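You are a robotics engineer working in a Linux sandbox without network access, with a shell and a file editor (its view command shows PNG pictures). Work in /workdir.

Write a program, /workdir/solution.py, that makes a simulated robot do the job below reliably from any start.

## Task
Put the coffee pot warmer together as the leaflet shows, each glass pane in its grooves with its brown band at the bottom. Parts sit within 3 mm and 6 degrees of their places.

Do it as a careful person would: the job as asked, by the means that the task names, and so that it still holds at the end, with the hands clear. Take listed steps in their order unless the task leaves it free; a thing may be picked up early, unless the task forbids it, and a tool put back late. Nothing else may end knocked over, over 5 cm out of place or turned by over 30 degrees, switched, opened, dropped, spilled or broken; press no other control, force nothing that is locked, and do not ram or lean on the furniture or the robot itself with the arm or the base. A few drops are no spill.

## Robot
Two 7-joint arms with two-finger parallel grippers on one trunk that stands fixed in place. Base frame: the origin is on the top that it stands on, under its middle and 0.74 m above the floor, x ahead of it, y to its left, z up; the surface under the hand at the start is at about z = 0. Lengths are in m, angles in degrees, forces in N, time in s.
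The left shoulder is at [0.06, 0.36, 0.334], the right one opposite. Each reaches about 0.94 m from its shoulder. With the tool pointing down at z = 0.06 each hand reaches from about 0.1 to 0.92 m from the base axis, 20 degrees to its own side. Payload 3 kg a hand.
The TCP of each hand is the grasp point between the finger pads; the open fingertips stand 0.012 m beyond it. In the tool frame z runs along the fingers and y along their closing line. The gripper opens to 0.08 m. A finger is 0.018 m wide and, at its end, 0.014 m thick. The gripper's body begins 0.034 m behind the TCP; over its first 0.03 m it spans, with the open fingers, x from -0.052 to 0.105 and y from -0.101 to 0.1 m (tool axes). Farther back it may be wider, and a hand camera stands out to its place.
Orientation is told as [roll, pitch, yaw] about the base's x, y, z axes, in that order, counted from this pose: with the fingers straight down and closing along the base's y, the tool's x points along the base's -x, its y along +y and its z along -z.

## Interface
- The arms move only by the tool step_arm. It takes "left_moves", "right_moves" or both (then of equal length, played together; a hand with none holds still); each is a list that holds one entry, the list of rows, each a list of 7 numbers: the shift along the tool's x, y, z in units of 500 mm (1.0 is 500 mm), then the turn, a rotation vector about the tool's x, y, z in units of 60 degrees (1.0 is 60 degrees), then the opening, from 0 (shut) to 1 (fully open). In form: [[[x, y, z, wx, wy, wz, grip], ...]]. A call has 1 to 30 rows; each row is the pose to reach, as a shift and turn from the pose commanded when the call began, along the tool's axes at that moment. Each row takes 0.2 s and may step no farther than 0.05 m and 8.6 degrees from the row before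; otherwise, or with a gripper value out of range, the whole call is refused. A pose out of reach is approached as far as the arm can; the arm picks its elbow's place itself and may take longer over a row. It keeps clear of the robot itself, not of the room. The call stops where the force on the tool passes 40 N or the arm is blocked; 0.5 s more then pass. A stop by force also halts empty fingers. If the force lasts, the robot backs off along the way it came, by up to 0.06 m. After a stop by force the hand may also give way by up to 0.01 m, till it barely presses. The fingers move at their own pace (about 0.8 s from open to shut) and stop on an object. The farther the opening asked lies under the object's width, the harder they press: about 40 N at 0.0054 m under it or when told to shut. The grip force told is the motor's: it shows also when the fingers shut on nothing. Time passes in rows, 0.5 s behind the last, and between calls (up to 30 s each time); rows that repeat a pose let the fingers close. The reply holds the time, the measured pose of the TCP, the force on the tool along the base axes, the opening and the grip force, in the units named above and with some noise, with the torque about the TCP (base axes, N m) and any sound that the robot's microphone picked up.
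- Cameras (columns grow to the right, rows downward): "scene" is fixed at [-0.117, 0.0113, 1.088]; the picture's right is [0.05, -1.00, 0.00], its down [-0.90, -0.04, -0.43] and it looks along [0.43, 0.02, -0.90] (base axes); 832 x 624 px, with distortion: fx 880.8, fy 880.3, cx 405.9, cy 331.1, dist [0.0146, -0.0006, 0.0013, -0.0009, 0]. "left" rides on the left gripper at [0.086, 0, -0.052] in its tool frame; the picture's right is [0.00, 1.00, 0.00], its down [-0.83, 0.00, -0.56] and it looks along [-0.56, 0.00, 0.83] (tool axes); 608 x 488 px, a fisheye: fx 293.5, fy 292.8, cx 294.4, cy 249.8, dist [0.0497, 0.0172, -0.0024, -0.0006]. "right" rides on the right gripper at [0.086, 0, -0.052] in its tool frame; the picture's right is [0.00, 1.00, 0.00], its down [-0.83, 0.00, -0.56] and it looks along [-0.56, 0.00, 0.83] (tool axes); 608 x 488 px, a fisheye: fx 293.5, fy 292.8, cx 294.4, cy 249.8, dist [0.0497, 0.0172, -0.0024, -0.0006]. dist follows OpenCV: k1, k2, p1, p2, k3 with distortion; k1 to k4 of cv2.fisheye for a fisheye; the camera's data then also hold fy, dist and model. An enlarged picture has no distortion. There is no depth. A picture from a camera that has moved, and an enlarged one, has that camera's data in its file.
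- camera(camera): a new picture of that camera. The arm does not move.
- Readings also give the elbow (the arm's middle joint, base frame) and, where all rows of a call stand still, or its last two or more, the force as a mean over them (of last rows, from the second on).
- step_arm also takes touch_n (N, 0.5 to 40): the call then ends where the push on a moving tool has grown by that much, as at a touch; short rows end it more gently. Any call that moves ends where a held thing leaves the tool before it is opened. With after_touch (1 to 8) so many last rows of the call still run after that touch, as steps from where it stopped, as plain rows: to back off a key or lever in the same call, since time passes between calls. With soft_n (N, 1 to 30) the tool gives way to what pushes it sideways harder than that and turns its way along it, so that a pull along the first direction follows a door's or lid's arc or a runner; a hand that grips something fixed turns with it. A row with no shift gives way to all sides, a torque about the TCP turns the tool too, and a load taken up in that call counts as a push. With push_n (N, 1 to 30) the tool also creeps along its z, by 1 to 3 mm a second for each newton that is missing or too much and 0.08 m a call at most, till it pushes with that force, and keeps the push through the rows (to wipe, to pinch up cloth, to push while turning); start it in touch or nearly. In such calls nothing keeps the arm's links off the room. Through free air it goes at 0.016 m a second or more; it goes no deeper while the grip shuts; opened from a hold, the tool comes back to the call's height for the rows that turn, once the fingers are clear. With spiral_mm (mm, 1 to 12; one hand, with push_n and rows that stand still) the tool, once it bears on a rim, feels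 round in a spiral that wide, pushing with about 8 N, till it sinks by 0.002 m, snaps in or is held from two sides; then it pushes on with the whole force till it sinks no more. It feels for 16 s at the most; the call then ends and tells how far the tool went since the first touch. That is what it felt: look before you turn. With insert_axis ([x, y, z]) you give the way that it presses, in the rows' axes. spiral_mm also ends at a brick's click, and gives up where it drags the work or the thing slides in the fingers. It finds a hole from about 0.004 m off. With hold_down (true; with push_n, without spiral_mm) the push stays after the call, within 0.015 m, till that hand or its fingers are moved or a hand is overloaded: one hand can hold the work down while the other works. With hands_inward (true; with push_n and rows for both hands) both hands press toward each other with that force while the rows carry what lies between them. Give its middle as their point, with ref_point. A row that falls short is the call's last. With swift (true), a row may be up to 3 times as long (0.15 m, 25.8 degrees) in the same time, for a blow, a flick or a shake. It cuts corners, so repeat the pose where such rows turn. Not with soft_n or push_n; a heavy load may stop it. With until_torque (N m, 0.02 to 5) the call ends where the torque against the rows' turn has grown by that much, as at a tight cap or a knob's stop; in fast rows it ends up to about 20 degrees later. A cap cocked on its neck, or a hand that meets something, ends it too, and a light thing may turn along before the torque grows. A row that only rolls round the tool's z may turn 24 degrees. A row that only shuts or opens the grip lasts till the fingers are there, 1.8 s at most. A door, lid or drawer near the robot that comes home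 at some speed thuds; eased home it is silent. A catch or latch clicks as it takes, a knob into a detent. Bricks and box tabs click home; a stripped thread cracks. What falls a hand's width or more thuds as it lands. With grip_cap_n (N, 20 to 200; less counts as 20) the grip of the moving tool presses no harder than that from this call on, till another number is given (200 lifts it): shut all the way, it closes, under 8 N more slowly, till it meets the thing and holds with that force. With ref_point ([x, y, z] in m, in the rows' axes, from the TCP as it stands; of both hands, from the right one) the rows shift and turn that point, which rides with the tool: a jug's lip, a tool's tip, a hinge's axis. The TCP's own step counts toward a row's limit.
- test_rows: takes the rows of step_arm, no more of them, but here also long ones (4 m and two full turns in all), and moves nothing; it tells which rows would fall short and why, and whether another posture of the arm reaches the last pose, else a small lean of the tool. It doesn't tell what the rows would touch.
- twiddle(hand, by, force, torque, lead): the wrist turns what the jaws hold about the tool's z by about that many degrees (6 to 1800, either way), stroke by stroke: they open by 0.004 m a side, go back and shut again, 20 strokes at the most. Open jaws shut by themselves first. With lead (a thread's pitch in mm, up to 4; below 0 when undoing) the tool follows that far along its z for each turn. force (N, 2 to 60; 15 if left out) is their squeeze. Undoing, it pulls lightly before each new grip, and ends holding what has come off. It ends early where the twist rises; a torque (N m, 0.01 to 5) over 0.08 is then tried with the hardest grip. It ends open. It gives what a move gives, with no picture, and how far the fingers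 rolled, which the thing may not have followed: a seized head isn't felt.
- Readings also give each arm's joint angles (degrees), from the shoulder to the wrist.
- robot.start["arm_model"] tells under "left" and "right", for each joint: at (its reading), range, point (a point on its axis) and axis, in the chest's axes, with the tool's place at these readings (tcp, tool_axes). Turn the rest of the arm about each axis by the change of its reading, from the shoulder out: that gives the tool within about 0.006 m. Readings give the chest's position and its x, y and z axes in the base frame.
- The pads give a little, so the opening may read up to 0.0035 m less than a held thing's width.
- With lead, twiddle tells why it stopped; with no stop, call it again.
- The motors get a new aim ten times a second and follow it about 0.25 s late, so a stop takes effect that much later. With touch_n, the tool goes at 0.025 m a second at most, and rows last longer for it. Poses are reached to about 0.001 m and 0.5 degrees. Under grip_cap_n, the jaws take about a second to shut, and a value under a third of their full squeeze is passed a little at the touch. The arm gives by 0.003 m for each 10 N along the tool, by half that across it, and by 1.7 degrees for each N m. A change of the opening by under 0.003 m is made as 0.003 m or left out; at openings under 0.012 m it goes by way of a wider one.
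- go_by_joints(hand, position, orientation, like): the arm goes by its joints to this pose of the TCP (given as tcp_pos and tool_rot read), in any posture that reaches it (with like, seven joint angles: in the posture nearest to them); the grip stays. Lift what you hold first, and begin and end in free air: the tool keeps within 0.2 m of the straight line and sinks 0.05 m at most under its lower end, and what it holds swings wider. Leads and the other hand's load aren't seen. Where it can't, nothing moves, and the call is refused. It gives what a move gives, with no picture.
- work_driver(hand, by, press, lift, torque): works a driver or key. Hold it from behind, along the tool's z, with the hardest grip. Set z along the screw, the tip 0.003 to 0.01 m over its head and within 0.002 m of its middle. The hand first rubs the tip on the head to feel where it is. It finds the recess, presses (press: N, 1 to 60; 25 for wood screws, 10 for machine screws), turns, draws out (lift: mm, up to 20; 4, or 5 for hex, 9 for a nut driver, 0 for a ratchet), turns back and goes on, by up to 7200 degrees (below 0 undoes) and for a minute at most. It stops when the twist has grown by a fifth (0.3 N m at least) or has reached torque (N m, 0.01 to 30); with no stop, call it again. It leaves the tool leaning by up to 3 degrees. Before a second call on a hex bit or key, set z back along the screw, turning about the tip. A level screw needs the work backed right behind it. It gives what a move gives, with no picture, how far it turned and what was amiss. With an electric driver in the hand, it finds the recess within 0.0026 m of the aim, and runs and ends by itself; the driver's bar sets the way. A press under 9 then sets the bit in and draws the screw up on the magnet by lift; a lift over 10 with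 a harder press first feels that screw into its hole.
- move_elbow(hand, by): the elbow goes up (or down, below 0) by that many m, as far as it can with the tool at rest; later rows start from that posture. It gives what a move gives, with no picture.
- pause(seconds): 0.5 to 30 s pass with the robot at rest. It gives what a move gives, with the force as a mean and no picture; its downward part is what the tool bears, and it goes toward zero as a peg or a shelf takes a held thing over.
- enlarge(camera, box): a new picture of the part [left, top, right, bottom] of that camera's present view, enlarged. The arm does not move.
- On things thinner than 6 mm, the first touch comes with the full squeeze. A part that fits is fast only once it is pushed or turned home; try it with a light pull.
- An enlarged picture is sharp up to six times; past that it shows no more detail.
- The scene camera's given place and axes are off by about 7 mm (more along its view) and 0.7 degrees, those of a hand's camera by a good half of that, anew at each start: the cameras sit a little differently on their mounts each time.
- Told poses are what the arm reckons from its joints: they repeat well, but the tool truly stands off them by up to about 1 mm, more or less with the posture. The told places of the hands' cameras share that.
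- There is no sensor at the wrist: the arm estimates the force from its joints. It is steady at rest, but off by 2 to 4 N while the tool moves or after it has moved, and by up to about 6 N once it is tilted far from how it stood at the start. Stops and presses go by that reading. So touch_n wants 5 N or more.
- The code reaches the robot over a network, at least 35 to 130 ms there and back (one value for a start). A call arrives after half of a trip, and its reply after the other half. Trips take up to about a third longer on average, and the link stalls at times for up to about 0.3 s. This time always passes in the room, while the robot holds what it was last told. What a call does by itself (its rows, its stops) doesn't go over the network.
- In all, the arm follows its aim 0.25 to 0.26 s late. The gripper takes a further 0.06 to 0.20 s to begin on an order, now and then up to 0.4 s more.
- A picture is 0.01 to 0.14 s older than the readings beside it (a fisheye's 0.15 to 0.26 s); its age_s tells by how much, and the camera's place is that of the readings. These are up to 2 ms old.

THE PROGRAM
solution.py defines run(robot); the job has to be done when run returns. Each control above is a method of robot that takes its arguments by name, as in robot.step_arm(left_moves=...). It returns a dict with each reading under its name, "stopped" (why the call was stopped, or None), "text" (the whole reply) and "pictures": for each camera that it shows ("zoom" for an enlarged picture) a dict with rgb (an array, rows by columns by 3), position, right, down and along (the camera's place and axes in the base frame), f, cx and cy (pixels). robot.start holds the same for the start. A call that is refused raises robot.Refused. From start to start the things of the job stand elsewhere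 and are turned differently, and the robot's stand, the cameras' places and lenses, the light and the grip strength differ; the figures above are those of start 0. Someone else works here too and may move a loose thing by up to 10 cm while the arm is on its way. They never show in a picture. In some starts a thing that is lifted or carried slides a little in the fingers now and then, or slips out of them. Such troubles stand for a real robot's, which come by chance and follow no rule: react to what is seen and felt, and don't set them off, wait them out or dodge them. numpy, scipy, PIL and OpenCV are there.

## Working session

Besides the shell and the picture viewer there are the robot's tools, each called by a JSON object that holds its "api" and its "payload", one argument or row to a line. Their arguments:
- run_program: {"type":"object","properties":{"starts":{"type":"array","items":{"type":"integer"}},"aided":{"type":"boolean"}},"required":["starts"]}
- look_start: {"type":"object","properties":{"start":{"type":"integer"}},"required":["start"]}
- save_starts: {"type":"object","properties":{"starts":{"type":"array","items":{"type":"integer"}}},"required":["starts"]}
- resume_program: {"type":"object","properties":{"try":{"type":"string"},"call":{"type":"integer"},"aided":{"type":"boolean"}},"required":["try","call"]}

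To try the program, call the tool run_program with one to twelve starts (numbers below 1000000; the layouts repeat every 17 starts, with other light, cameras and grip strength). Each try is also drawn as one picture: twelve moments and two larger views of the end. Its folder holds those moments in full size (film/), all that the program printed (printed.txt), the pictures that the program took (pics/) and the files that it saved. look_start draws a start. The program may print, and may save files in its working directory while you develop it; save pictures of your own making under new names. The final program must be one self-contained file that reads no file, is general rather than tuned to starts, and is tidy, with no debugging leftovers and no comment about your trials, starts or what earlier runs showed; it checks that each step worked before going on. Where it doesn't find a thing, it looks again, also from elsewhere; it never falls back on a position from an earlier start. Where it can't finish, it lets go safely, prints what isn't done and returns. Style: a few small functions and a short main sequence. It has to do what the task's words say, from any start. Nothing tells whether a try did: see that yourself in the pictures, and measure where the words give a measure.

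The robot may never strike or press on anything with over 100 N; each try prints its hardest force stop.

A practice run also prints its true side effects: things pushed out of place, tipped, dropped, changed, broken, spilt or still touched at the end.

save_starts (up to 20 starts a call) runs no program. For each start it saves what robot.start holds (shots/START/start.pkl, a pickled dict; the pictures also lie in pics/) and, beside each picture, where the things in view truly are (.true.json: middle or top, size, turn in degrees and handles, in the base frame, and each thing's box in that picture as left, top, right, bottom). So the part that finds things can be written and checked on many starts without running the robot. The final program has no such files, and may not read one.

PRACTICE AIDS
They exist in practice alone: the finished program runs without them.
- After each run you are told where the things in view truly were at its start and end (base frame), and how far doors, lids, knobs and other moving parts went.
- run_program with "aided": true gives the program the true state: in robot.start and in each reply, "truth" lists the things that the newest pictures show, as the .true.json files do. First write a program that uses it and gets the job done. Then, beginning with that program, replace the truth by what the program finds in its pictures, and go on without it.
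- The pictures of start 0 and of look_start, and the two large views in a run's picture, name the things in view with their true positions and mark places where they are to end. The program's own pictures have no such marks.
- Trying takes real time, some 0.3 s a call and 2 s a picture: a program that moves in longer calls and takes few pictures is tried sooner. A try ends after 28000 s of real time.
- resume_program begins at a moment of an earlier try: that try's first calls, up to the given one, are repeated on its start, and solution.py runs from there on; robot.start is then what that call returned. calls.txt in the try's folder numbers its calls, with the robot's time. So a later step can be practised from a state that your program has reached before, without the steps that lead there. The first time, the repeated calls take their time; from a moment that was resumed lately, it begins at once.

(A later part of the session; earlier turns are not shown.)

View /workdir/tmp/show.png

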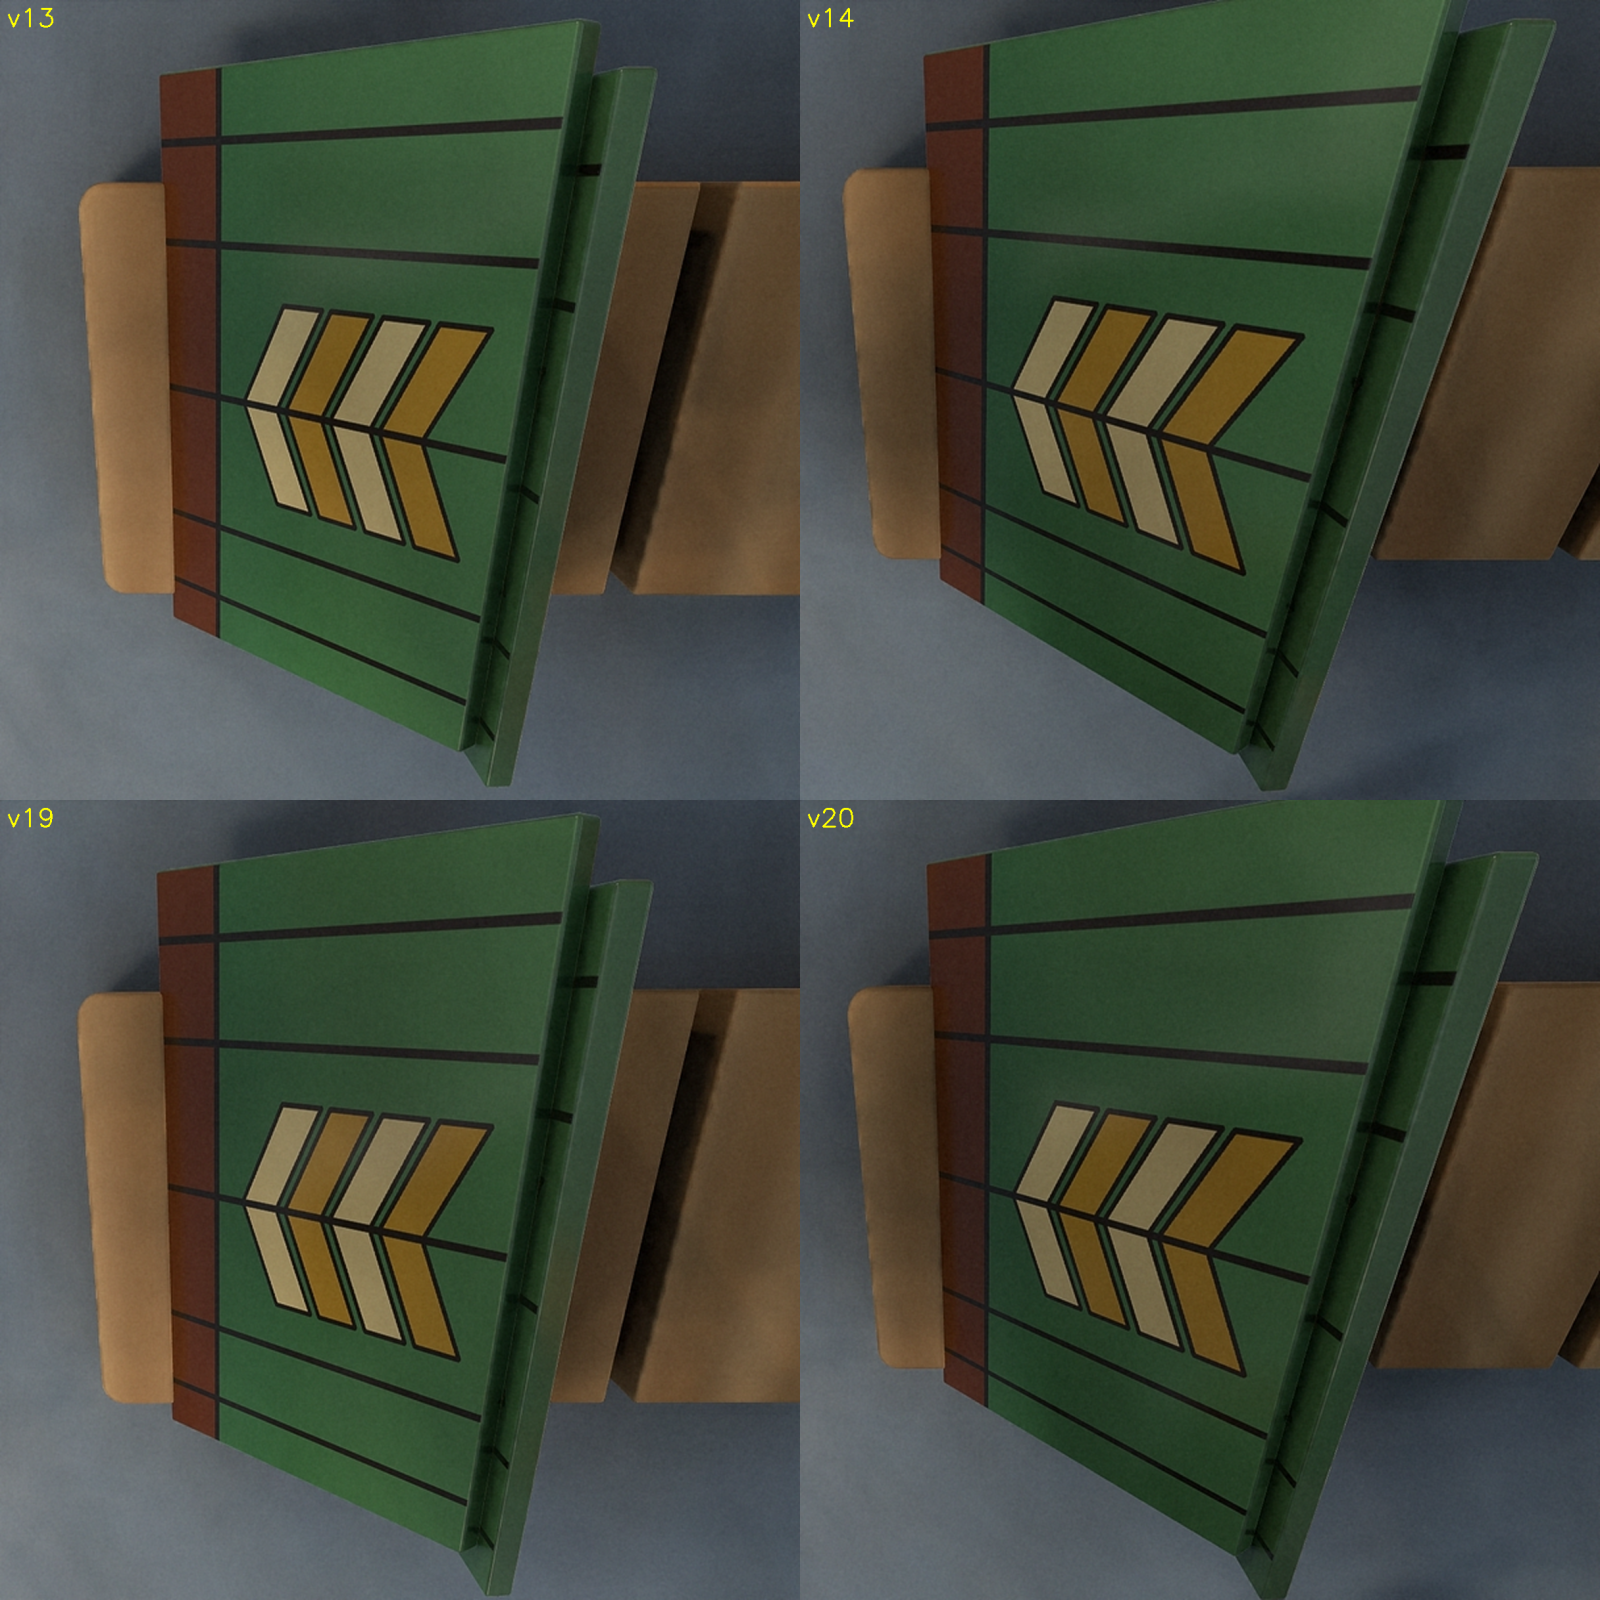

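```bash
cd /workdir; wc -l src/*; cat src/5_job.py
```

```text
  301 src/1_geometry.py
  235 src/2_vision.py
  187 src/3_arm.py
  113 src/4_plan.py
  454 src/5_job.py
 1290 total
# ------------------------------------------------------------------ the job

TABLE = grid(np.arange(-20, 620, 3.), np.arange(-620, 570, 3.))
STATIONS = [(310, 390), (310, 130), (310, -130), (310, -390)]
SPARE_STATIONS = [(240, 0), (400, -230), (400, 230), (340, -500), (340, 480)]
FOUND, SURE = .42, .57
ATTEMPTS = 4
MEETING = (410, 0, 230)
NUDGES = [(0, 0), (0, 0), (.8, 0), (-.8, 0), (0, .6), (0, -.6), (1.6, 0), (-1.6, 0), (2.4, 0), (-2.4, 0)]


class Bench:
    """What is known about the things on the table, and the looks that keep it fresh."""

    def __init__(self, robot):
        self.fixtures, self.shapes = make_robot(), make_things()
        self.things, self.fitted, self.calibrated = {}, {}, False
        self.arms = [Arm(robot, side, self.things) for side in ('left', 'right')]

    def obstacles(self, *skipped):
        return [thing for thing in self.things.values() if thing not in skipped]

    def others(self, *skipped):
        return self.fixtures + self.obstacles(*skipped)

    def use(self, arm):
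        for other in self.arms:
            if other is not arm:
                other.park()

    def overlook(self, x, y, half=270):
        arm = self.arms[0 if y > 200 else 1]
        self.use(arm)
        if arm.swing(pose(x + 44, y, 350, ry=34) @ DOWN) and arm.opening < 80:
            arm.grip(80)
        return arm.look(grid((x - half, x + half), (y - half, y + half), (0,)))

    def survey(self):
        """Finds all that is not yet fitted, looking from further places while something is missing."""
        views = [self.overlook(*spot) for spot in STATIONS]
        for name in self.shapes:
            self.things.pop(name, None)
        if self.fitted:
            self.find_again(views)
        for spot in [*SPARE_STATIONS, None]:
            for name in self.shapes:
                if name not in self.things and (name == 'base' or 'base' in self.things):
                    self.find(name, views, SURE if spot and self.calibrated else FOUND)
            missing = [name for name in self.shapes if name not in self.things]
            if not missing or spot is None:
                return missing
            views.append(self.overlook(*spot))

    def find(self, name, views, least):
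        thing, area = self.shapes[name], TABLE
        if name == 'leaflet':
            area = area[(area[:, 0] > 380) & (abs(area[:, 1]) < 400)]
        others = [other for other in self.others() if 'pane' not in name or other.name != 'pane stand']
        at, support = search(thing.put(thing.rests[0]), views, others, area)
        stand = self.things.get('bar stand')
        if name.endswith('bar') and stand and stand.distance(at[:3, 3]) < 5:
            near = area[norm(area - at[:2, 3], axis=1) < 40]
            at, support = search(thing.put(pose(z=7)), views, self.others(stand), near)
        for rest in thing.rests[1:] if support < .72 else ():
            toppled, share = search(thing.put(rest), views, others, area)
            if .92 * share > support:
                at, support = toppled, .92 * share
        if support < least:
            return
        self.relocate(thing, at)
        panes = [thing for name, thing in self.things.items() if 'pane' in name]
        if len(panes) == 4 and 'pane stand' not in self.things:
            self.things['pane stand'] = make_pane_stand(panes)
        if not self.calibrated:
            self.calibrated = all([self.calibrate(arm, thing) for arm in self.arms[::-1]])

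    def assembly(self):
        """The base with the flat parts on it as one thing, and the things round it."""
        base = self.shapes['base']
        parts = [self.shapes[name].put(at) for name, at in self.fitted.items() if not self.shapes[name].tubes]
        edges = [np.c_[part.points(), part.edges[:, 3:] @ part.at[:3, :3].T] for part in parts]
        boxes = [np.sort(placed(part.at, corners), 0) for part in parts for corners in part.boxes]
        return (Thing('base', [base.edges, *edges], [*base.boxes, *boxes], at=base.at),
                [thing for thing in self.others(base) if thing.name not in self.fitted])

    def find_again(self, views, *held):
        """Looks for the base, with all that is on it, round its last place."""
        whole, others = self.assembly()
        area = TABLE[norm(TABLE - whole.at[:2, 3], axis=1) < 125]
        at, support = search(whole.put(pose()), views, [*others, *held], area)
        if support < FOUND:
            raise Trouble('the base is not found again')
        self.relocate(self.shapes['base'], at @ pose(rz=180 * (at[:3, 0] @ whole.at[:3, 0] < 0)))

    def relocate(self, thing, at):
        """Notes the thing's new pose; the base and what is fitted on it move as one."""
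        thing.at, self.things[thing.name] = at, thing
        if thing.name in self.fitted or thing.name == 'base':
            base = at @ inv(self.fitted.get(thing.name, pose()))
            for name, on_base in [('base', pose()), *self.fitted.items()]:
                self.things[name] = self.shapes[name]
                self.things[name].at = base @ on_base

    def fit_on(self, part, at):
        """Notes that the part now belongs to the base, at that pose on it."""
        self.fitted[part.name] = at
        self.relocate(self.things['base'], self.things['base'].at)

    def calibrate(self, arm, base):
        """Finds how the camera sits on the hand by looking at the base with the wrist turned."""
        self.use(arm)
        out, views = base.at[:2, 3] - arm.shoulder, []
        over = arm.shoulder + out * max(1, 380 / norm(out))
        for turn in (-60, 20, 90, 160):
            if arm.swing(pose(*over, 240, rz=np.degrees(np.arctan2(out[1], out[0])) - arm.sign * turn) @ DOWN):
                views.append(arm.look(base.points()))
        for reach in ((15, 15, 12, 0, 0, 2), (3, 3, 3, 0, 0, 0)):
            fits = [(view, *settle(base, view, [], reach, (3, 3, 5, .5, .5, 2))) for view in views]
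            fits = [(view, at) for view, at, support in fits if support > FOUND]
            if len(fits) < 2:
                raise Trouble('the base was not seen well enough to set up the cameras')
            error, base.at = mount_error(*zip(*fits))
            arm.mount = arm.mount @ error
        return True

    def track(self, thing, view, *held, least=FOUND):
        """Refines the pose of a thing that stands where it was last seen; False if it does not."""
        glazed = thing.name == 'base' and sum('pane' in name for name in self.fitted) == 4
        model, others = self.assembly() if glazed else (thing, self.others(thing))
        at, support = settle(model, view, [*others, *held], thing.freedoms(6, 0, 0, 3, 1), thing.freedoms(3, .7, .1, 3, .3))
        if support > least:
            self.relocate(thing, at)
        return support > least


class Job:
    """The moves of the assembly. Between `take` and `release` one arm holds `part` at `held` in its tool frame."""

    def __init__(self, robot):
        self.bench = Bench(robot)
        self.arm = self.step = self.part = self.taken = self.held = self.origin = None

    def goal(self, step):
        bench = self.bench
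        if step.guide == 'base':
            return bench.things['base'].at @ step.goal
        nominal = next(other.goal for other in STEPS if other.part == step.guide)
        return bench.things[step.guide].at @ inv(nominal) @ step.goal

    def scene_at(self, step):
        """The things as they will stand when the step is due."""
        earlier = {other.part: other.goal for other in STEPS[:STEPS.index(step)]}
        return [thing.put(self.bench.things['base'].at @ earlier[thing.name]) if thing.name in earlier else thing
                for thing in self.bench.obstacles() if thing.name != step.part]

    def direct_plans(self, step, part):
        arms = [arm for arm in self.bench.arms if not self.part or arm is not self.arm]
        return plans(arms, step, part, self.bench.things['base'].at @ step.goal, self.scene_at(step))

    def choose(self, part, options, opening):
        """The first plan that the arm can follow to its end, and the way to the part."""
        bench, hand, failed = self.bench, hand_points(opening), []
        for plan in options:
            arm, start, end = plan.arm, part.at @ plan.spin @ plan.grasp, plan.goal @ plan.grasp
            if any(other is arm and norm(twist(inv(tried) @ start)) < 17 for other, tried in failed):
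                continue
            load = np.r_[hand, placed(inv(plan.grasp), part.edges[:, :3])]
            if not self.part:
                bench.use(arm)
            way = arm.route(arm.aim, start, hand, bench.obstacles())
            if arm.reaches([*way, start, *arm.route(start, end, load, bench.obstacles(part)), end]):
                return plan, way
            failed.append((arm, start))
            if len(failed) > 24:
                break
        return None, None

    def approach(self, step, part, options):
        """Brings the fingers to the part by one of the plans and gives that plan; None if none will do."""
        plan, way = self.choose(part, options, step.opening)
        if plan is None:
            return None
        arm, grasp = plan.arm, plan.spin @ plan.grasp
        arm.opening = step.opening
        if not arm.move(*way):
            raise Trouble(f'the hand did not get above the {part.name}')
        for height in (part.points()[:, 2].max() + 22 - (part.at @ grasp)[2, 3], 2):
            if not self.bench.track(part, arm.look(part.points())):
                raise Trouble(f'the {part.name} is no longer where it was')
            if not arm.move(raised(part.at @ grasp, height), touch_n=12):
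                raise Trouble(f'the hand was stopped on its way down to the {part.name}')
        arm.move(part.at @ grasp, step=.8)
        return plan

    def take(self, step, part, options):
        """Picks the part up by one of the plans and gives that plan; None if none will do."""
        plan = self.approach(step, part, options)
        if plan is None:
            return None
        arm = plan.arm
        arm.grip(0)
        if not max(step.width - 4.5, .8) < arm.width < step.width + 2:
            arm.grip(step.opening)
            raise Trouble(f'the fingers did not close on the {part.name}')
        if self.part:
            self.origin = level(self.origin, 0)
            self.withdraw()
        else:
            self.origin = part.at @ plan.spin if part.lies() else level(part.at @ plan.spin, part.at[2, 3])
        self.arm, self.step, self.part = arm, step, self.bench.things.pop(part.name)
        self.taken = self.held = inv(plan.grasp)
        self.bring(raised(arm.aim, 16), step=8)
        return plan

    def bring(self, *waypoints, **limits):
        """Moves the held part; False if it was stopped."""
        arrived = self.arm.move(*waypoints, **limits)
        if self.arm.width < self.step.width * .4:
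            self.part = None
            raise Trouble(f'the {self.step.part} slipped out of the fingers')
        return arrived

    def carry(self, goal):
        arm = self.arm
        load = np.r_[hand_points(arm.width), placed(self.held, self.part.edges[:, :3])]
        if not self.bring(*arm.route(arm.aim, goal @ inv(self.held), load, self.bench.obstacles())):
            raise Trouble(f'the hand was stopped while it carried the {self.part.name}')

    def look_past_load(self, points):
        return self.arm.look(np.r_[points, self.load().points(), self.load().points() - (0, 0, 15)])

    def see_hold(self, view):
        """How the part sits in the fingers."""
        at, support = find_in_fingers(self.part.put(self.arm.tool @ self.taken), view)
        if support < FOUND - .1:
            raise Trouble(f'the {self.part.name} is not seen in the fingers')
        return inv(self.arm.tool) @ at

    def load(self):
        return self.part.put(self.arm.tool @ self.held)

    def mate(self):
        return self.bench.things['frame' if self.step.guide == 'frame' else 'base']

    def present(self, spin):
        """Holds the part high over its place, so far aside that it and the base both show, and measures them."""
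        offset = self.step.goal[:3, 3] * (1, 1, 0)
        beside = inv(self.step.goal) @ pose(*offset * 26 / max(norm(offset), 1)) @ self.step.goal
        for _ in range(3):
            self.carry(self.goal(self.step) @ beside @ spin @ pose(y=-.6 * inv(self.taken)[1, 3]))
            view = self.look_past_load(self.mate().points())
            self.held = self.see_hold(view)
            if self.bench.track(self.mate(), view, self.load()):
                return
            self.bring(raised(self.arm.aim, 110))
            view = self.look_past_load(self.mate().at[:3, 3] + grid((-200, 200), (-200, 200), (0,)))
            self.bench.find_again([view], self.load())
        raise Trouble('the base is no longer where it was')

    def insert(self, spin):
        """Measures the held part at its entry and lowers it; each time it is held up, it tries a little aside."""
        arm, step = self.arm, self.step
        seat = lambda: self.goal(step) @ spin @ inv(self.held)
        for nudge in NUDGES:
            self.present(spin)
            self.bring(raised(seat(), arm.aim[2, 3] - seat()[2, 3]))
            self.bring(raised(seat(), step.depth + 5), touch_n=12)
            view = self.look_past_load(self.mate().points())
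            held = self.see_hold(view)
            if self.load().offset(arm.tool @ held) > 1.5:
                self.held = held
            self.bench.track(self.mate(), view, self.load(), least=SURE)
            aim = pose(*(self.goal(step) @ spin)[:2, :2] @ nudge) @ seat()
            if self.lower(aim):
                return
            self.bring(raised(aim, step.depth + 5), step=8)
        raise Trouble(f'the {step.part} does not go into its place')

    def lower(self, seat):
        """Lowers the tool stage by stage; False if it is held up on the way or meets no seat."""
        arm, depth, drop = self.arm, self.step.depth, self.step.drop
        for height, limits in ((depth + 1.5, dict(step=2)), (depth - 2.5, dict(step=1.5)),
                               (min(depth - 2.5, drop + 4), dict(step=4, touch_n=12))):
            if not self.bring(raised(seat, height), **limits) or arm.held_up() > .95:
                return False
        for height in [drop] if drop else (-1, -2.5, -4.5):
            if not self.bring(raised(seat, height), step=1.5) or arm.held_up() > .6:
                break
        return abs(arm.tool[2, 3] - seat[2, 3] - drop) < min(depth / 2, 3.2)

    def release(self):
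        arm, self.part = self.arm, None
        arm.grip(self.step.opening)
        arm.move(raised(arm.aim, 20), step=10)
        arm.move(raised(arm.aim, 30))
        arm.raise_elbow()

    def fit_part(self, step):
        bench = self.bench
        part = bench.things[step.part]
        plan = self.hand_over(step, part) if part.lies() and part.boxes else self.take(step, part, self.direct_plans(step, part))
        if plan is None and not self.part and self.set_aside(step):
            plan = self.take(step, part, self.direct_plans(step, part))
        if plan is None:
            raise Trouble(f'the {part.name} cannot be reached')
        self.insert(inv(bench.things['base'].at @ step.goal) @ plan.goal)
        self.release()
        self.verify(step, part)

    def verify(self, step, part):
        """Checks that the part sits in its place, looking at a flat one from the side."""
        bench, arm = self.bench, self.arm
        for from_side in (not part.tubes, True):
            if from_side:
                arm.turn_aside()
            view = arm.look(np.r_[part.put(self.goal(step)).points(), self.mate().points()])
            bench.track(self.mate(), view, part.put(self.goal(step)), least=SURE)
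            part.at = self.goal(step)
            at, support = settle(part, view, bench.others(), (4, 4, 0, 0, 0, 0), (2, 2, 1, 1, 1, .01 if part.tubes else 1))
            if support > FOUND and (abs(twist(inv(part.at) @ at)) < (4.5, 4.5, 2.2, 3, 3, 4)).all():
                return bench.fit_on(part, level(inv(bench.things['base'].at) @ at, step.goal[2, 3]))
        raise Trouble(f'the {part.name} is not seen in its place')

    def free_spots(self, part):
        """Poses on the table with room round them, the roomiest first."""
        base = self.bench.things['base'].at[:3, 3]
        spots = grid(np.arange(150, 480, 15), np.arange(-450, 460, 15), (10,))
        room = clearance(spots[:, None], self.bench.others(part))
        spots = spots[np.argsort(norm(spots - base, axis=1) / 8 - np.minimum(room, 120))]
        for _ in range(10):
            for yaw in (0,) if part.tubes else (0, 90, 45, -45):
                at = pose(*spots[0, :2], rz=yaw)
                if clearance(part.put(at).points(), self.bench.others(part)) > 30:
                    yield at
            spots = spots[norm(spots - spots[0], axis=1) > 60]

    def set_down(self, spot):
        """Stands the held part on the spot and lets go."""
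        part = self.part
        self.carry(spot)
        with suppress(Trouble):
            self.held = self.see_hold(self.look_past_load(spot[None, :3, 3]))
        if self.bring(raised(spot, 5) @ inv(self.held), touch_n=12):
            self.bring(raised(spot, -.5) @ inv(self.held), step=1.5)
        self.release()
        self.bench.relocate(part, spot)

    def set_aside(self, step):
        """Moves a part from where it cannot be taken to its place to a spot from where it can."""
        bench = self.bench
        part, loose = bench.things[step.part], replace(step, leans=ALL_LEANS)
        ways_to = lambda spot: plans(bench.arms, loose, part, spot, bench.obstacles(part))
        if part.sway or part.lies() and part.boxes or not any(ways_to(raised(part.at, 100))):
            return False
        spots = (spot for spot in self.free_spots(part) if least_cost(self.direct_plans(step, part.put(spot))) < 16)
        plan = self.take(step, part, chain.from_iterable(map(ways_to, islice(spots, 3))))
        if plan:
            self.set_down(plan.goal)
            if not bench.track(part, self.arm.look(part.points())):
                raise Trouble(f'the {part.name} is not seen where it was set down')
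        return bool(plan)

    def hand_over(self, step, part):
        """One hand takes a plate that lies flat by its long edges and holds it upright for the other to take."""
        bench, (x, _, z) = self.bench, part.boxes[0][1]
        view = bench.overlook(*part.points().mean(0)[:2], half=75)
        bench.track(part, view)
        part.at = by_its_mark(part, view)
        edgewise = step.held_as(part.rests[-1], [(end, -z / 2, .3) for end in (x - 10, 10 - x)], z, min(z + 20, 80))
        options = [plans([arm], edgewise, part, pose(*MEETING, rz=90 - 120 * arm.sign), bench.obstacles(part))
                   for arm in bench.arms]
        plan = self.take(edgewise, part, sorted(chain(*options), key=attrgetter('cost')))
        if plan:
            self.carry(plan.goal)
            bench.relocate(part, self.load().at)
            bench.relocate(make_hand(self.arm.width), self.arm.tool)
            return self.take(step, part, self.direct_plans(step, part))

    def withdraw(self):
        """The giving hand opens and draws back to its own side."""
        arm, back = self.arm, self.arm.aim @ pose(z=-90)
        self.bench.things.pop('hand')
        arm.grip(self.step.opening)
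        arm.move(back, pose(y=220 * arm.sign) @ back)
        arm.park()

    def stroke(self, step, pane, hold, opening, way):
        """Lowers the fingers at the hold and moves them along the way (rows of shifts); False if no arm can."""
        bench, upright = self.bench, level(pane.at, 0)
        step, shifts = step.held_as(pane.rests[2], [hold], opening, opening), pose(*np.array(way).T)
        shifts = upright @ shifts @ inv(upright)
        plan = self.approach(step, pane, plans(bench.arms, step, pane, shifts[-1] @ pane.at, bench.obstacles(pane)))
        if plan:
            plan.arm.move(*shifts @ plan.arm.aim, step=3, touch_n=12)
            plan.arm.move(raised(plan.arm.aim, 60), step=10)
        return bool(plan)

    def stand_up(self, step, pane):
        """One stroke at a pane that leans on the next one: if an end sticks out past that one, the pane is
        swung by it back into its slot; if not, it is shoved lengthwise."""
        half, top = pane.boxes[0][1, 0], placed(pane.at, pane.spots)
        prop = min(self.bench.obstacles(pane), key=lambda thing: thing.distance(top).min())
        along = placed(inv(pane.at), prop.points())[:, 0]
        for end, sign in sorted([(along.max(), 1), (-along.min(), -1)]):
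            if (self.stroke(step, pane, (sign * (end + 14), -38, 57.5), 22, [(0, 8, 6), (0, 45.5, 6)]) if end < half - 11
                    else self.stroke(step, pane, (-sign * (half + 14), -10, 36), 2, [(sign * (end + 21 - half), 0, 0)])):
                return
        raise Trouble(f'the {pane.name} cannot be stood up again')

    def let_go(self):
        """Sets a held part down where it came from, or else on whatever is under it."""
        with suppress(Trouble):
            if self.part:
                self.bench.use(self.arm)
                for name in ('hand', self.part.name):
                    self.bench.things.pop(name, None)
                self.set_down(self.origin)
        if self.part:
            self.arm.move(raised(self.arm.aim, 12 - self.arm.aim[2, 3]), touch_n=10)
            self.release()

    def assemble(self):
        bench = self.bench
        missing = bench.survey()
        todo = [step for step in STEPS if step.part not in bench.fitted]
        for step in todo * 3:
            if step.part not in missing and bench.things[step.part].leans():
                self.stand_up(step, bench.things[step.part])
                missing = bench.survey()
        if 'base' in missing or todo[0].part in missing:
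            raise Trouble(f'not found: {", ".join(missing)}')
        awkward = [step for step in todo if step.part not in missing
                   and least_cost(self.direct_plans(step, bench.things[step.part])) > 22]
        for step in todo:
            awkward = [later for later in awkward if later.part not in bench.fitted and not self.set_aside(later)]
            if step.part in missing:
                raise Trouble(f'not found: {step.part}')
            self.fit_part(step)


def run(robot):
    job, troubles = Job(robot), Counter()
    for arm in job.bench.arms:
        arm.move(raised(arm.aim, 370 - arm.aim[2, 3]))
    while len(job.bench.fitted) < len(STEPS) and troubles[len(job.bench.fitted)] < ATTEMPTS:
        try:
            job.assemble()
        except (Trouble, robot.Refused) as trouble:
            print(trouble)
            troubles[len(job.bench.fitted)] += 1
            job.let_go()
    job.bench.use(None)
    left = [step.part for step in STEPS if step.part not in job.bench.fitted]
    print(f'Not done: {", ".join(left)}' if left else 'The warmer is put together.')
```

```bash
cd /workdir; cat src/4_plan.py; cat src/3_arm.py
```

```text
# ------------------------------------------------------------------ choosing a grasp

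LEANS = (0, 12, -12, 24, 35, 45, 55, -24, -35)
ALL_LEANS = tuple(range(-42, 67, 6))
KEEP_OUT = make_robot(16)


@dataclass(eq=False)
class Step:
    """A step of the leaflet: where the part goes on the base and how it may be held."""
    part: str
    goal: np.ndarray
    depth: float      # from where the part begins to enter down to its seat
    width: float      # of the part between the fingers
    opening: float
    holds: list       # x and y of the fingers on the part, and the height of their tips
    guide: str = 'base'
    drop: float = 0   # it is let go this far above its seat
    leans: tuple = LEANS
    spins: tuple = (0, 180)   # turns about its z that leave the part as it was
    skews: tuple = (0,)       # by which the closing fingers may turn the part
    sways: tuple = (0,)       # by which they may tip it in its slot
    rest: np.ndarray = field(default_factory=pose)   # the part's pose in which the holds are told

    def held_as(self, rest, holds, width, opening):
        """The step with just these holds, from straight above, on the part in that rest."""
        return Step(self.part, self.goal, self.depth, width, opening, holds, leans=(0,), spins=(0,), rest=rest)


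def holds_along(reach, tips):
    return [(x * reach, 0, tip) for tip in tips for x in sorted(np.linspace(-1, 1, 11), key=abs)]


ROUND = dict(leans=LEANS[:5], spins=tuple(np.arange(0, 360, 7.5)))
PANE = dict(depth=70, width=4, opening=22, sways=(0, 6, -6),
            holds=[(x, 0, tip) for tip in (51, 56) for x in (0, 12, -12, 25, -25)])
BAR = dict(width=5, opening=28, guide='frame', skews=(0, 13, -13, 25, -25, 40, -40))
STEPS = [
    Step('cup', pose(z=10.4), 3.6, 46, 59, [(0, 0, 2.2), (0, 0, 5.3)], **ROUND),
    Step('tealight', pose(z=14.4), 8, 38, 51, [(0, 0, 2.2), (0, 0, 8.5)], 'cup', drop=1, **ROUND),
    Step('chimney', pose(z=14), 14.5, 52.8, 66, [(0, 0, 28)], 'cup', **ROUND),
    Step('long pane 1', pose(0, 45, 14), **PANE),
    Step('long pane 2', pose(0, -45, 14), **PANE),
    Step('short pane 1', pose(65, 0, 14, rz=90), **PANE),
    Step('short pane 2', pose(-65, 0, 14, rz=90), **PANE),
    Step('frame', pose(z=84), 9.2, 19, 32, [(x, 45.5, 2.5) for x in (0, 20, -20)], leans=LEANS[:5]),
    Step('long bar', pose(z=90), 10, holds=holds_along(62, (3, 9)), **BAR),
    Step('short bar', pose(z=90, rz=90), 18, holds=holds_along(42, (3, 9)), **BAR)]


@dataclass(eq=False)
class Plan:
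    """The tool takes the part at part.at @ spin @ grasp and sets it down at goal @ grasp."""
    cost: float
    arm: Arm
    spin: np.ndarray
    grasp: np.ndarray
    goal: np.ndarray


def grasps(step, flips):
    """Tool poses in the part's frame, how the closing fingers turn the part, and a cost for each."""
    hold, flip, lean, skew, sway = grid(np.arange(len(step.holds)), flips, step.leans, step.skews, step.sways).T
    holds = np.array(step.holds)[hold]
    (x, y, tip), sin, cos = holds.T, np.sin(np.radians(lean)), np.cos(np.radians(lean))
    tools = inv(step.rest) @ pose(x, y, tip + 12 * cos + 9 * abs(sin), rz=flip) @ pose(3 * sin, ry=lean) @ DOWN
    from_camera = np.maximum(x * np.where(flip, 1, -1), 0)
    costs = norm((holds - holds[0]) / (12, 12, 5), axis=1) + (abs(lean) + from_camera) / 5 + abs(skew) / 4 + abs(sway)
    return tools, pose(x, y, rx=sway, rz=skew) @ pose(-x, -y), costs


def strain(arms, tools, points, things):
    """For each arm and tool pose, a cost for nearness to things and to the joints' ends; inf if it won't do."""
    poses = tools.reshape(-1, 4, 4)
    margins = np.array([arm.inverse(np.r_[poses, raised(poses, 115)])[1].reshape(2, -1).min(0) for arm in arms])
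    crowding = np.array([arm.crowding(poses) for arm in arms])
    costs = np.where(margins > 3, 25 / np.clip(margins, 1, 30) + 4 * crowding, np.inf)
    usable = np.isfinite(costs).any(0)
    hand = placed(poses[usable], points)
    intruding = sum((thing.distance(hand) < 4).sum(-1) for thing in KEEP_OUT)
    costs[:, usable] += np.where(intruding < 60, 4 * intruding ** .5, np.inf)
    for weight, least, floor, group in ((15, 4, 4, points[:, 2] < -30), (5, 1.2, -3, points[:, 2] >= -30)):
        room = np.minimum(clearance(hand[:, group], things), 15) * (hand[:, group, 2].min(1) > floor)
        costs[:, usable] += np.where(room > least, weight / (room + .1), np.inf)
    return costs.reshape(len(arms), *tools.shape[:-2])


def plans(arms, step, part, goal, things):
    """Yields the ways to take the part among the things and to set it at the goal, best first."""
    spins, all_grasps = pose(rz=step.spins), grasps(step, (0,) if part.tubes else (0, 180))
    order, points, found = np.argsort(all_grasps[2], kind='stable'), hand_points(step.opening), []
    shut = hand_points(step.width)
    open_and_shut = np.r_[points, shut[shut[:, 2] > -20]]
    for batch in np.array_split(order, len(order) * len(spins) // 200 + 1):
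        tools, skews, costs = (values[batch] for values in all_grasps)
        turns = spins @ skews[:, None]
        jammed = (skews[:, None, 0, 1] != 0) & (clearance(placed(part.at @ turns, part.edges[:, :3]), things) < 2)
        taking = np.where(jammed, np.inf, strain(arms, part.at @ turns @ tools[:, None], points, things))
        if np.isfinite(taking).any():
            setting = strain(arms, raised(goal, step.drop) @ spins @ tools[:, None], open_and_shut, things)
            total = costs[:, None] + taking + setting.min(2, keepdims=True)
            found += [Plan(total[a, g, s], arms[a], turns[g, s], tools[g], goal @ spins[setting[a, g].argmin()])
                      for a, g, s in np.argwhere(np.isfinite(total))]
        found.sort(key=attrgetter('cost'))
        while found and found[0].cost < costs[-1] + 6:
            yield found.pop(0)
    yield from found


def least_cost(options):
    return min([plan.cost for plan in islice(options, 1)], default=np.inf)


# ------------------------------------------------------------------ one arm

DOWN = pose(ry=180)
HEADROOM = 126
JITTER = np.repeat((.2, .1), 3)


def subdivide(waypoints, step, turn=8):
    poses = []
    for a, b in zip(waypoints, waypoints[1:]):
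        change = twist(inv(a) @ b)
        n = int(max(norm(change[:3]) / step, norm(change[3:]) / turn)) + 1
        poses.extend(a @ pose(*np.outer(change, np.arange(1, n + 1) / n)))
    return np.array(poses)


class Arm:
    """An arm with its gripper and camera. `aim` is the commanded pose of the tool, `tool` the measured one."""

    def __init__(self, robot, side, things):
        self.robot, self.side, self.things, self.sign = robot, side, things, 1 if side == 'left' else -1
        self.model = {key: np.array(value) for key, value in robot.start['arm_model'][side].items()}
        self.chest = np.array(robot.start['chest position'])
        self.shoulder = (self.model['point'][0] + self.chest)[:2] * 1000
        self.read(robot.start)
        self.aim, self.opening = self.tool, 80
        self.lens = robot.start['pictures'][side]
        self.eye = inv(self.tool) @ camera_pose(self.lens)
        self.mount, self.table_colour = pose(), None

    def read(self, reply):
        self.tool = pose(*np.array(reply[f'{self.side}_tcp_pos']) * 1000)
        turn = Rotation.from_euler('xyz', reply[f'{self.side}_tool_rot'], degrees=True)
        self.tool[:3, :3] = turn.as_matrix() @ DOWN[:3, :3]
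        self.width = reply[f'{self.side}_gripper_width'] * 1000
        self.joints = np.array(reply[f'{self.side}_joint angles'])
        self.force = norm(reply[f'{self.side}_contact_force'])
        return reply

    def forward(self, joints):
        """The tool poses for rows of joint angles, and each joint's point and axis."""
        T, points, axes = pose(np.zeros(len(joints))), [], []
        for angle, point, axis in zip((joints - self.model['at']).T, self.model['point'], self.model['axis']):
            point = (point + self.chest) * 1000
            points.append(placed(T, point[None])[:, 0])
            axes.append(T[:, :3, :3] @ axis)
            T = T @ pose(*point, *np.outer(axis, angle)) @ pose(*-point)
        tool = pose(*(self.model['tcp'] + self.chest) * 1000)
        tool[:3, :3] = self.model['tool_axes'].T
        return T @ tool, np.stack(points, 1), np.stack(axes, 1)

    def inverse(self, poses):
        """Joint angles with the elbow on top, and how far they stay from the joints' ends."""
        poses = poses.reshape(-1, 4, 4)
        joints, free = np.tile([0., 10, 0, 125, 0, 60, 0], (len(poses), 1)), [0, 1, 3, 4, 5, 6]
        out = poses[:, :2, 3] - self.shoulder
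        joints[:, 0] = np.degrees(np.arctan2(out[:, 1], out[:, 0])) * self.model['axis'][0, 2]
        for _ in range(20):
            T, points, axes = self.forward(joints)
            miss = np.c_[(poses - T)[:, :3, 3], 5 * twist(poses @ inv(T))[:, 3:]]
            slopes = np.dstack([np.radians(np.cross(axes, T[:, None, :3, 3] - points)), 5 * axes])[:, free]
            change = np.linalg.solve(slopes @ slopes.swapaxes(1, 2) + .03 * np.eye(6), slopes @ miss[..., None])
            joints[:, free] += np.clip(change[..., 0], -30, 30)
        joints[:, 6] = (joints[:, 6] + 225) % 360 - 225
        low, high = self.model['range'].T
        margin = np.minimum(np.minimum(joints - low, high - joints).min(1), joints[:, 3] - 38)
        return joints, np.where(norm(miss, axis=1) < 1, margin, -90)

    def rows(self, poses):
        steps, last = twist(inv(self.aim) @ poses), np.zeros(3)
        for turn in steps[:, 3:]:
            turn[:] = last = min(turn, turn * (1 - 360 / (norm(turn) + 1e-9)), key=lambda w: norm(w - last))
        rows = np.c_[steps[:, :3] / 500, steps[:, 3:] / 60, np.full(len(steps), self.opening / 80)]
        return {f'{self.side}_moves': [rows.tolist()]}

    def move(self, *waypoints, step=40, **limits):
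        """Goes along straight lines; False if the tool was stopped or fell short."""
        poses = subdivide([self.aim, *waypoints], step)
        for part in np.array_split(poses, len(poses) // 30 + 1):
            stopped = self.read(self.robot.step_arm(**self.rows(part), **limits))['stopped']
            way = subdivide([self.aim, *part], .2, .2) if stopped else part[-1:]
            misses = norm(twist(inv(way) @ self.tool), axis=1)
            pressing = not stopped and self.force > 8 and misses.min() < 15
            self.aim = way[misses.argmin()] if misses.min() < 5 or pressing else self.tool
            if stopped or misses.min() >= 5:
                return False
        return True

    def held_up(self):
        return self.tool[2, 3] - self.aim[2, 3]

    def reaches(self, waypoints):
        try:
            return 'fall short' not in self.robot.test_rows(**self.rows(np.array(waypoints)))['text']
        except self.robot.Refused:
            return False

    def crowding(self, poses):
        """From 0 to 1: how near the wrist is to the other arm's shoulder."""
        wrist = poses[:, :2, 3] - 180 * poses[:, :2, 2]
        return np.clip((300 - norm(wrist - self.shoulder * (1, -1), axis=1)) / 100, 0, 1)

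    def drawn_in(self, T):
        """The pose moved high up and to a radius at which the arm can swing round freely."""
        out = T[:2, 3] - self.shoulder
        return pose(*out * (np.clip(norm(out), 330, 430) / norm(out) - 1), max(300 - T[2, 3], 0)) @ T

    def travel(self, goal):
        """Takes the empty hand over the things to the goal."""
        return self.move(*self.route(self.aim, goal, hand_points(self.width), self.things.values()), goal)

    def swing(self, goal):
        """Goes high above the table by the joints, ending with the elbow on top."""
        via = goal
        if norm((goal - self.aim)[:3, 3]) > 30:
            via = self.drawn_in(goal)
            self.travel(self.drawn_in(self.aim))
        if self.tool[2, 3] < 230:
            return False
        turn = Rotation.from_matrix((via @ DOWN)[:3, :3]).as_euler('xyz', degrees=True)
        try:
            self.read(self.robot.go_by_joints(hand=self.side, position=(via[:3, 3] / 1000).tolist(),
                                              orientation=turn.tolist(), like=self.inverse(via)[0][0].tolist()))
        except self.robot.Refused:
            return False
        self.aim = via if norm(twist(inv(via) @ self.tool)) < 5 else self.tool
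        return self.aim is goal or self.aim is via and self.move(goal)

    def park(self):
        spot = pose(-40, 735 * self.sign, 340, rz=105 * self.sign) @ DOWN
        if norm(twist(inv(spot) @ self.tool)) > 5 and not self.swing(spot):
            self.travel(spot)

    def turn_aside(self):
        """Turns the hand about the plumb line, toward the middle of the wrist's range."""
        turn = 75 * np.sign(self.model['range'][6].mean() - self.joints[6])
        self.move(pose(*self.aim[:3, 3], rz=turn) @ pose(*-self.aim[:3, 3]) @ self.aim)

    def route(self, start, goal, points, things):
        """Waypoints from above the start to above the goal, round the shoulder and with the points
        (tool frame) over the things."""
        share, ends = np.linspace(0, 1, 41)[:, None], np.array([start, goal])
        out, joints = ends[:, :2, 3] - self.shoulder, self.inverse(ends)[0]
        polar = np.c_[np.arctan2(out[:, 1], out[:, 0]), norm(out, axis=1), ends[:, 2, 3]]
        bearing, radius, height = (polar[0] + share * (polar[1] - polar[0])).T
        radius += (420 - radius) * np.sin(np.pi * share[:, 0]) * min(np.ptp(bearing) ** 2, 1)
        way = self.forward(joints[0] + share * (joints[1] - joints[0]))[0]
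        way[:, :3, 3] = np.c_[self.shoulder + radius[:, None] * np.c_[np.cos(bearing), np.sin(bearing)], height]
        way[[0, -1]] = ends
        swept = placed(way, points)
        needed = maximum_filter1d(np.max([0 * height, *[thing.lift_over(swept) for thing in things]], 0), 9)
        wanted = np.maximum(HEADROOM * (1 - self.crowding(way)), 30) - swept[..., 2].min(1)
        return raised(way, np.maximum(needed, wanted))[::4]

    def grip(self, opening):
        """Moves the fingers and waits till they stand still."""
        self.opening = opening
        for _ in range(4):
            before = self.width
            self.read(self.robot.step_arm(**self.rows(np.array([self.aim] * 2))))
            if abs(self.width - before) < .5:
                break

    def raise_elbow(self):
        if abs(self.joints[2]) > 20:
            with suppress(self.robot.Refused):
                self.read(self.robot.move_elbow(hand=self.side, by=.2))

    def look(self, points):
        """A sharp picture that frames the points, as far as the lens takes them in."""
        self.read(self.robot.pause(seconds=.5))
        drift = twist(inv(self.aim) @ self.tool)
        self.aim = self.aim @ pose(*drift - np.clip(drift / 2, -JITTER, JITTER))
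        p = placed(inv(self.tool @ self.eye @ self.mount), points)
        across = norm(p[:, :2], axis=1, keepdims=True) + 1e-9
        angle = np.minimum(np.arctan2(across, p[:, 2:]), 1)
        uv = p[:, :2] / across * angle * (1 + self.lens['dist'][0] * angle ** 2) * self.lens['f']
        uv = np.clip(uv, -195, 195) + (self.lens['cx'], self.lens['cy'])
        middle, half = (uv.min(0) + uv.max(0)) / 2, np.maximum(np.ptp(uv, axis=0) / 2 + 12, 70)
        middle = np.clip(middle, half, self.lens['rgb'].shape[1::-1] - half)
        frame = [*map(int, middle - half), *map(int, middle + half)]
        view = View(self.robot.enlarge(camera=self.side, box=frame)['pictures']['zoom'], self)
        if self.table_colour is None:
            self.table_colour = np.median(view.rgb.reshape(-1, 3), 0) + 4
        return view
```

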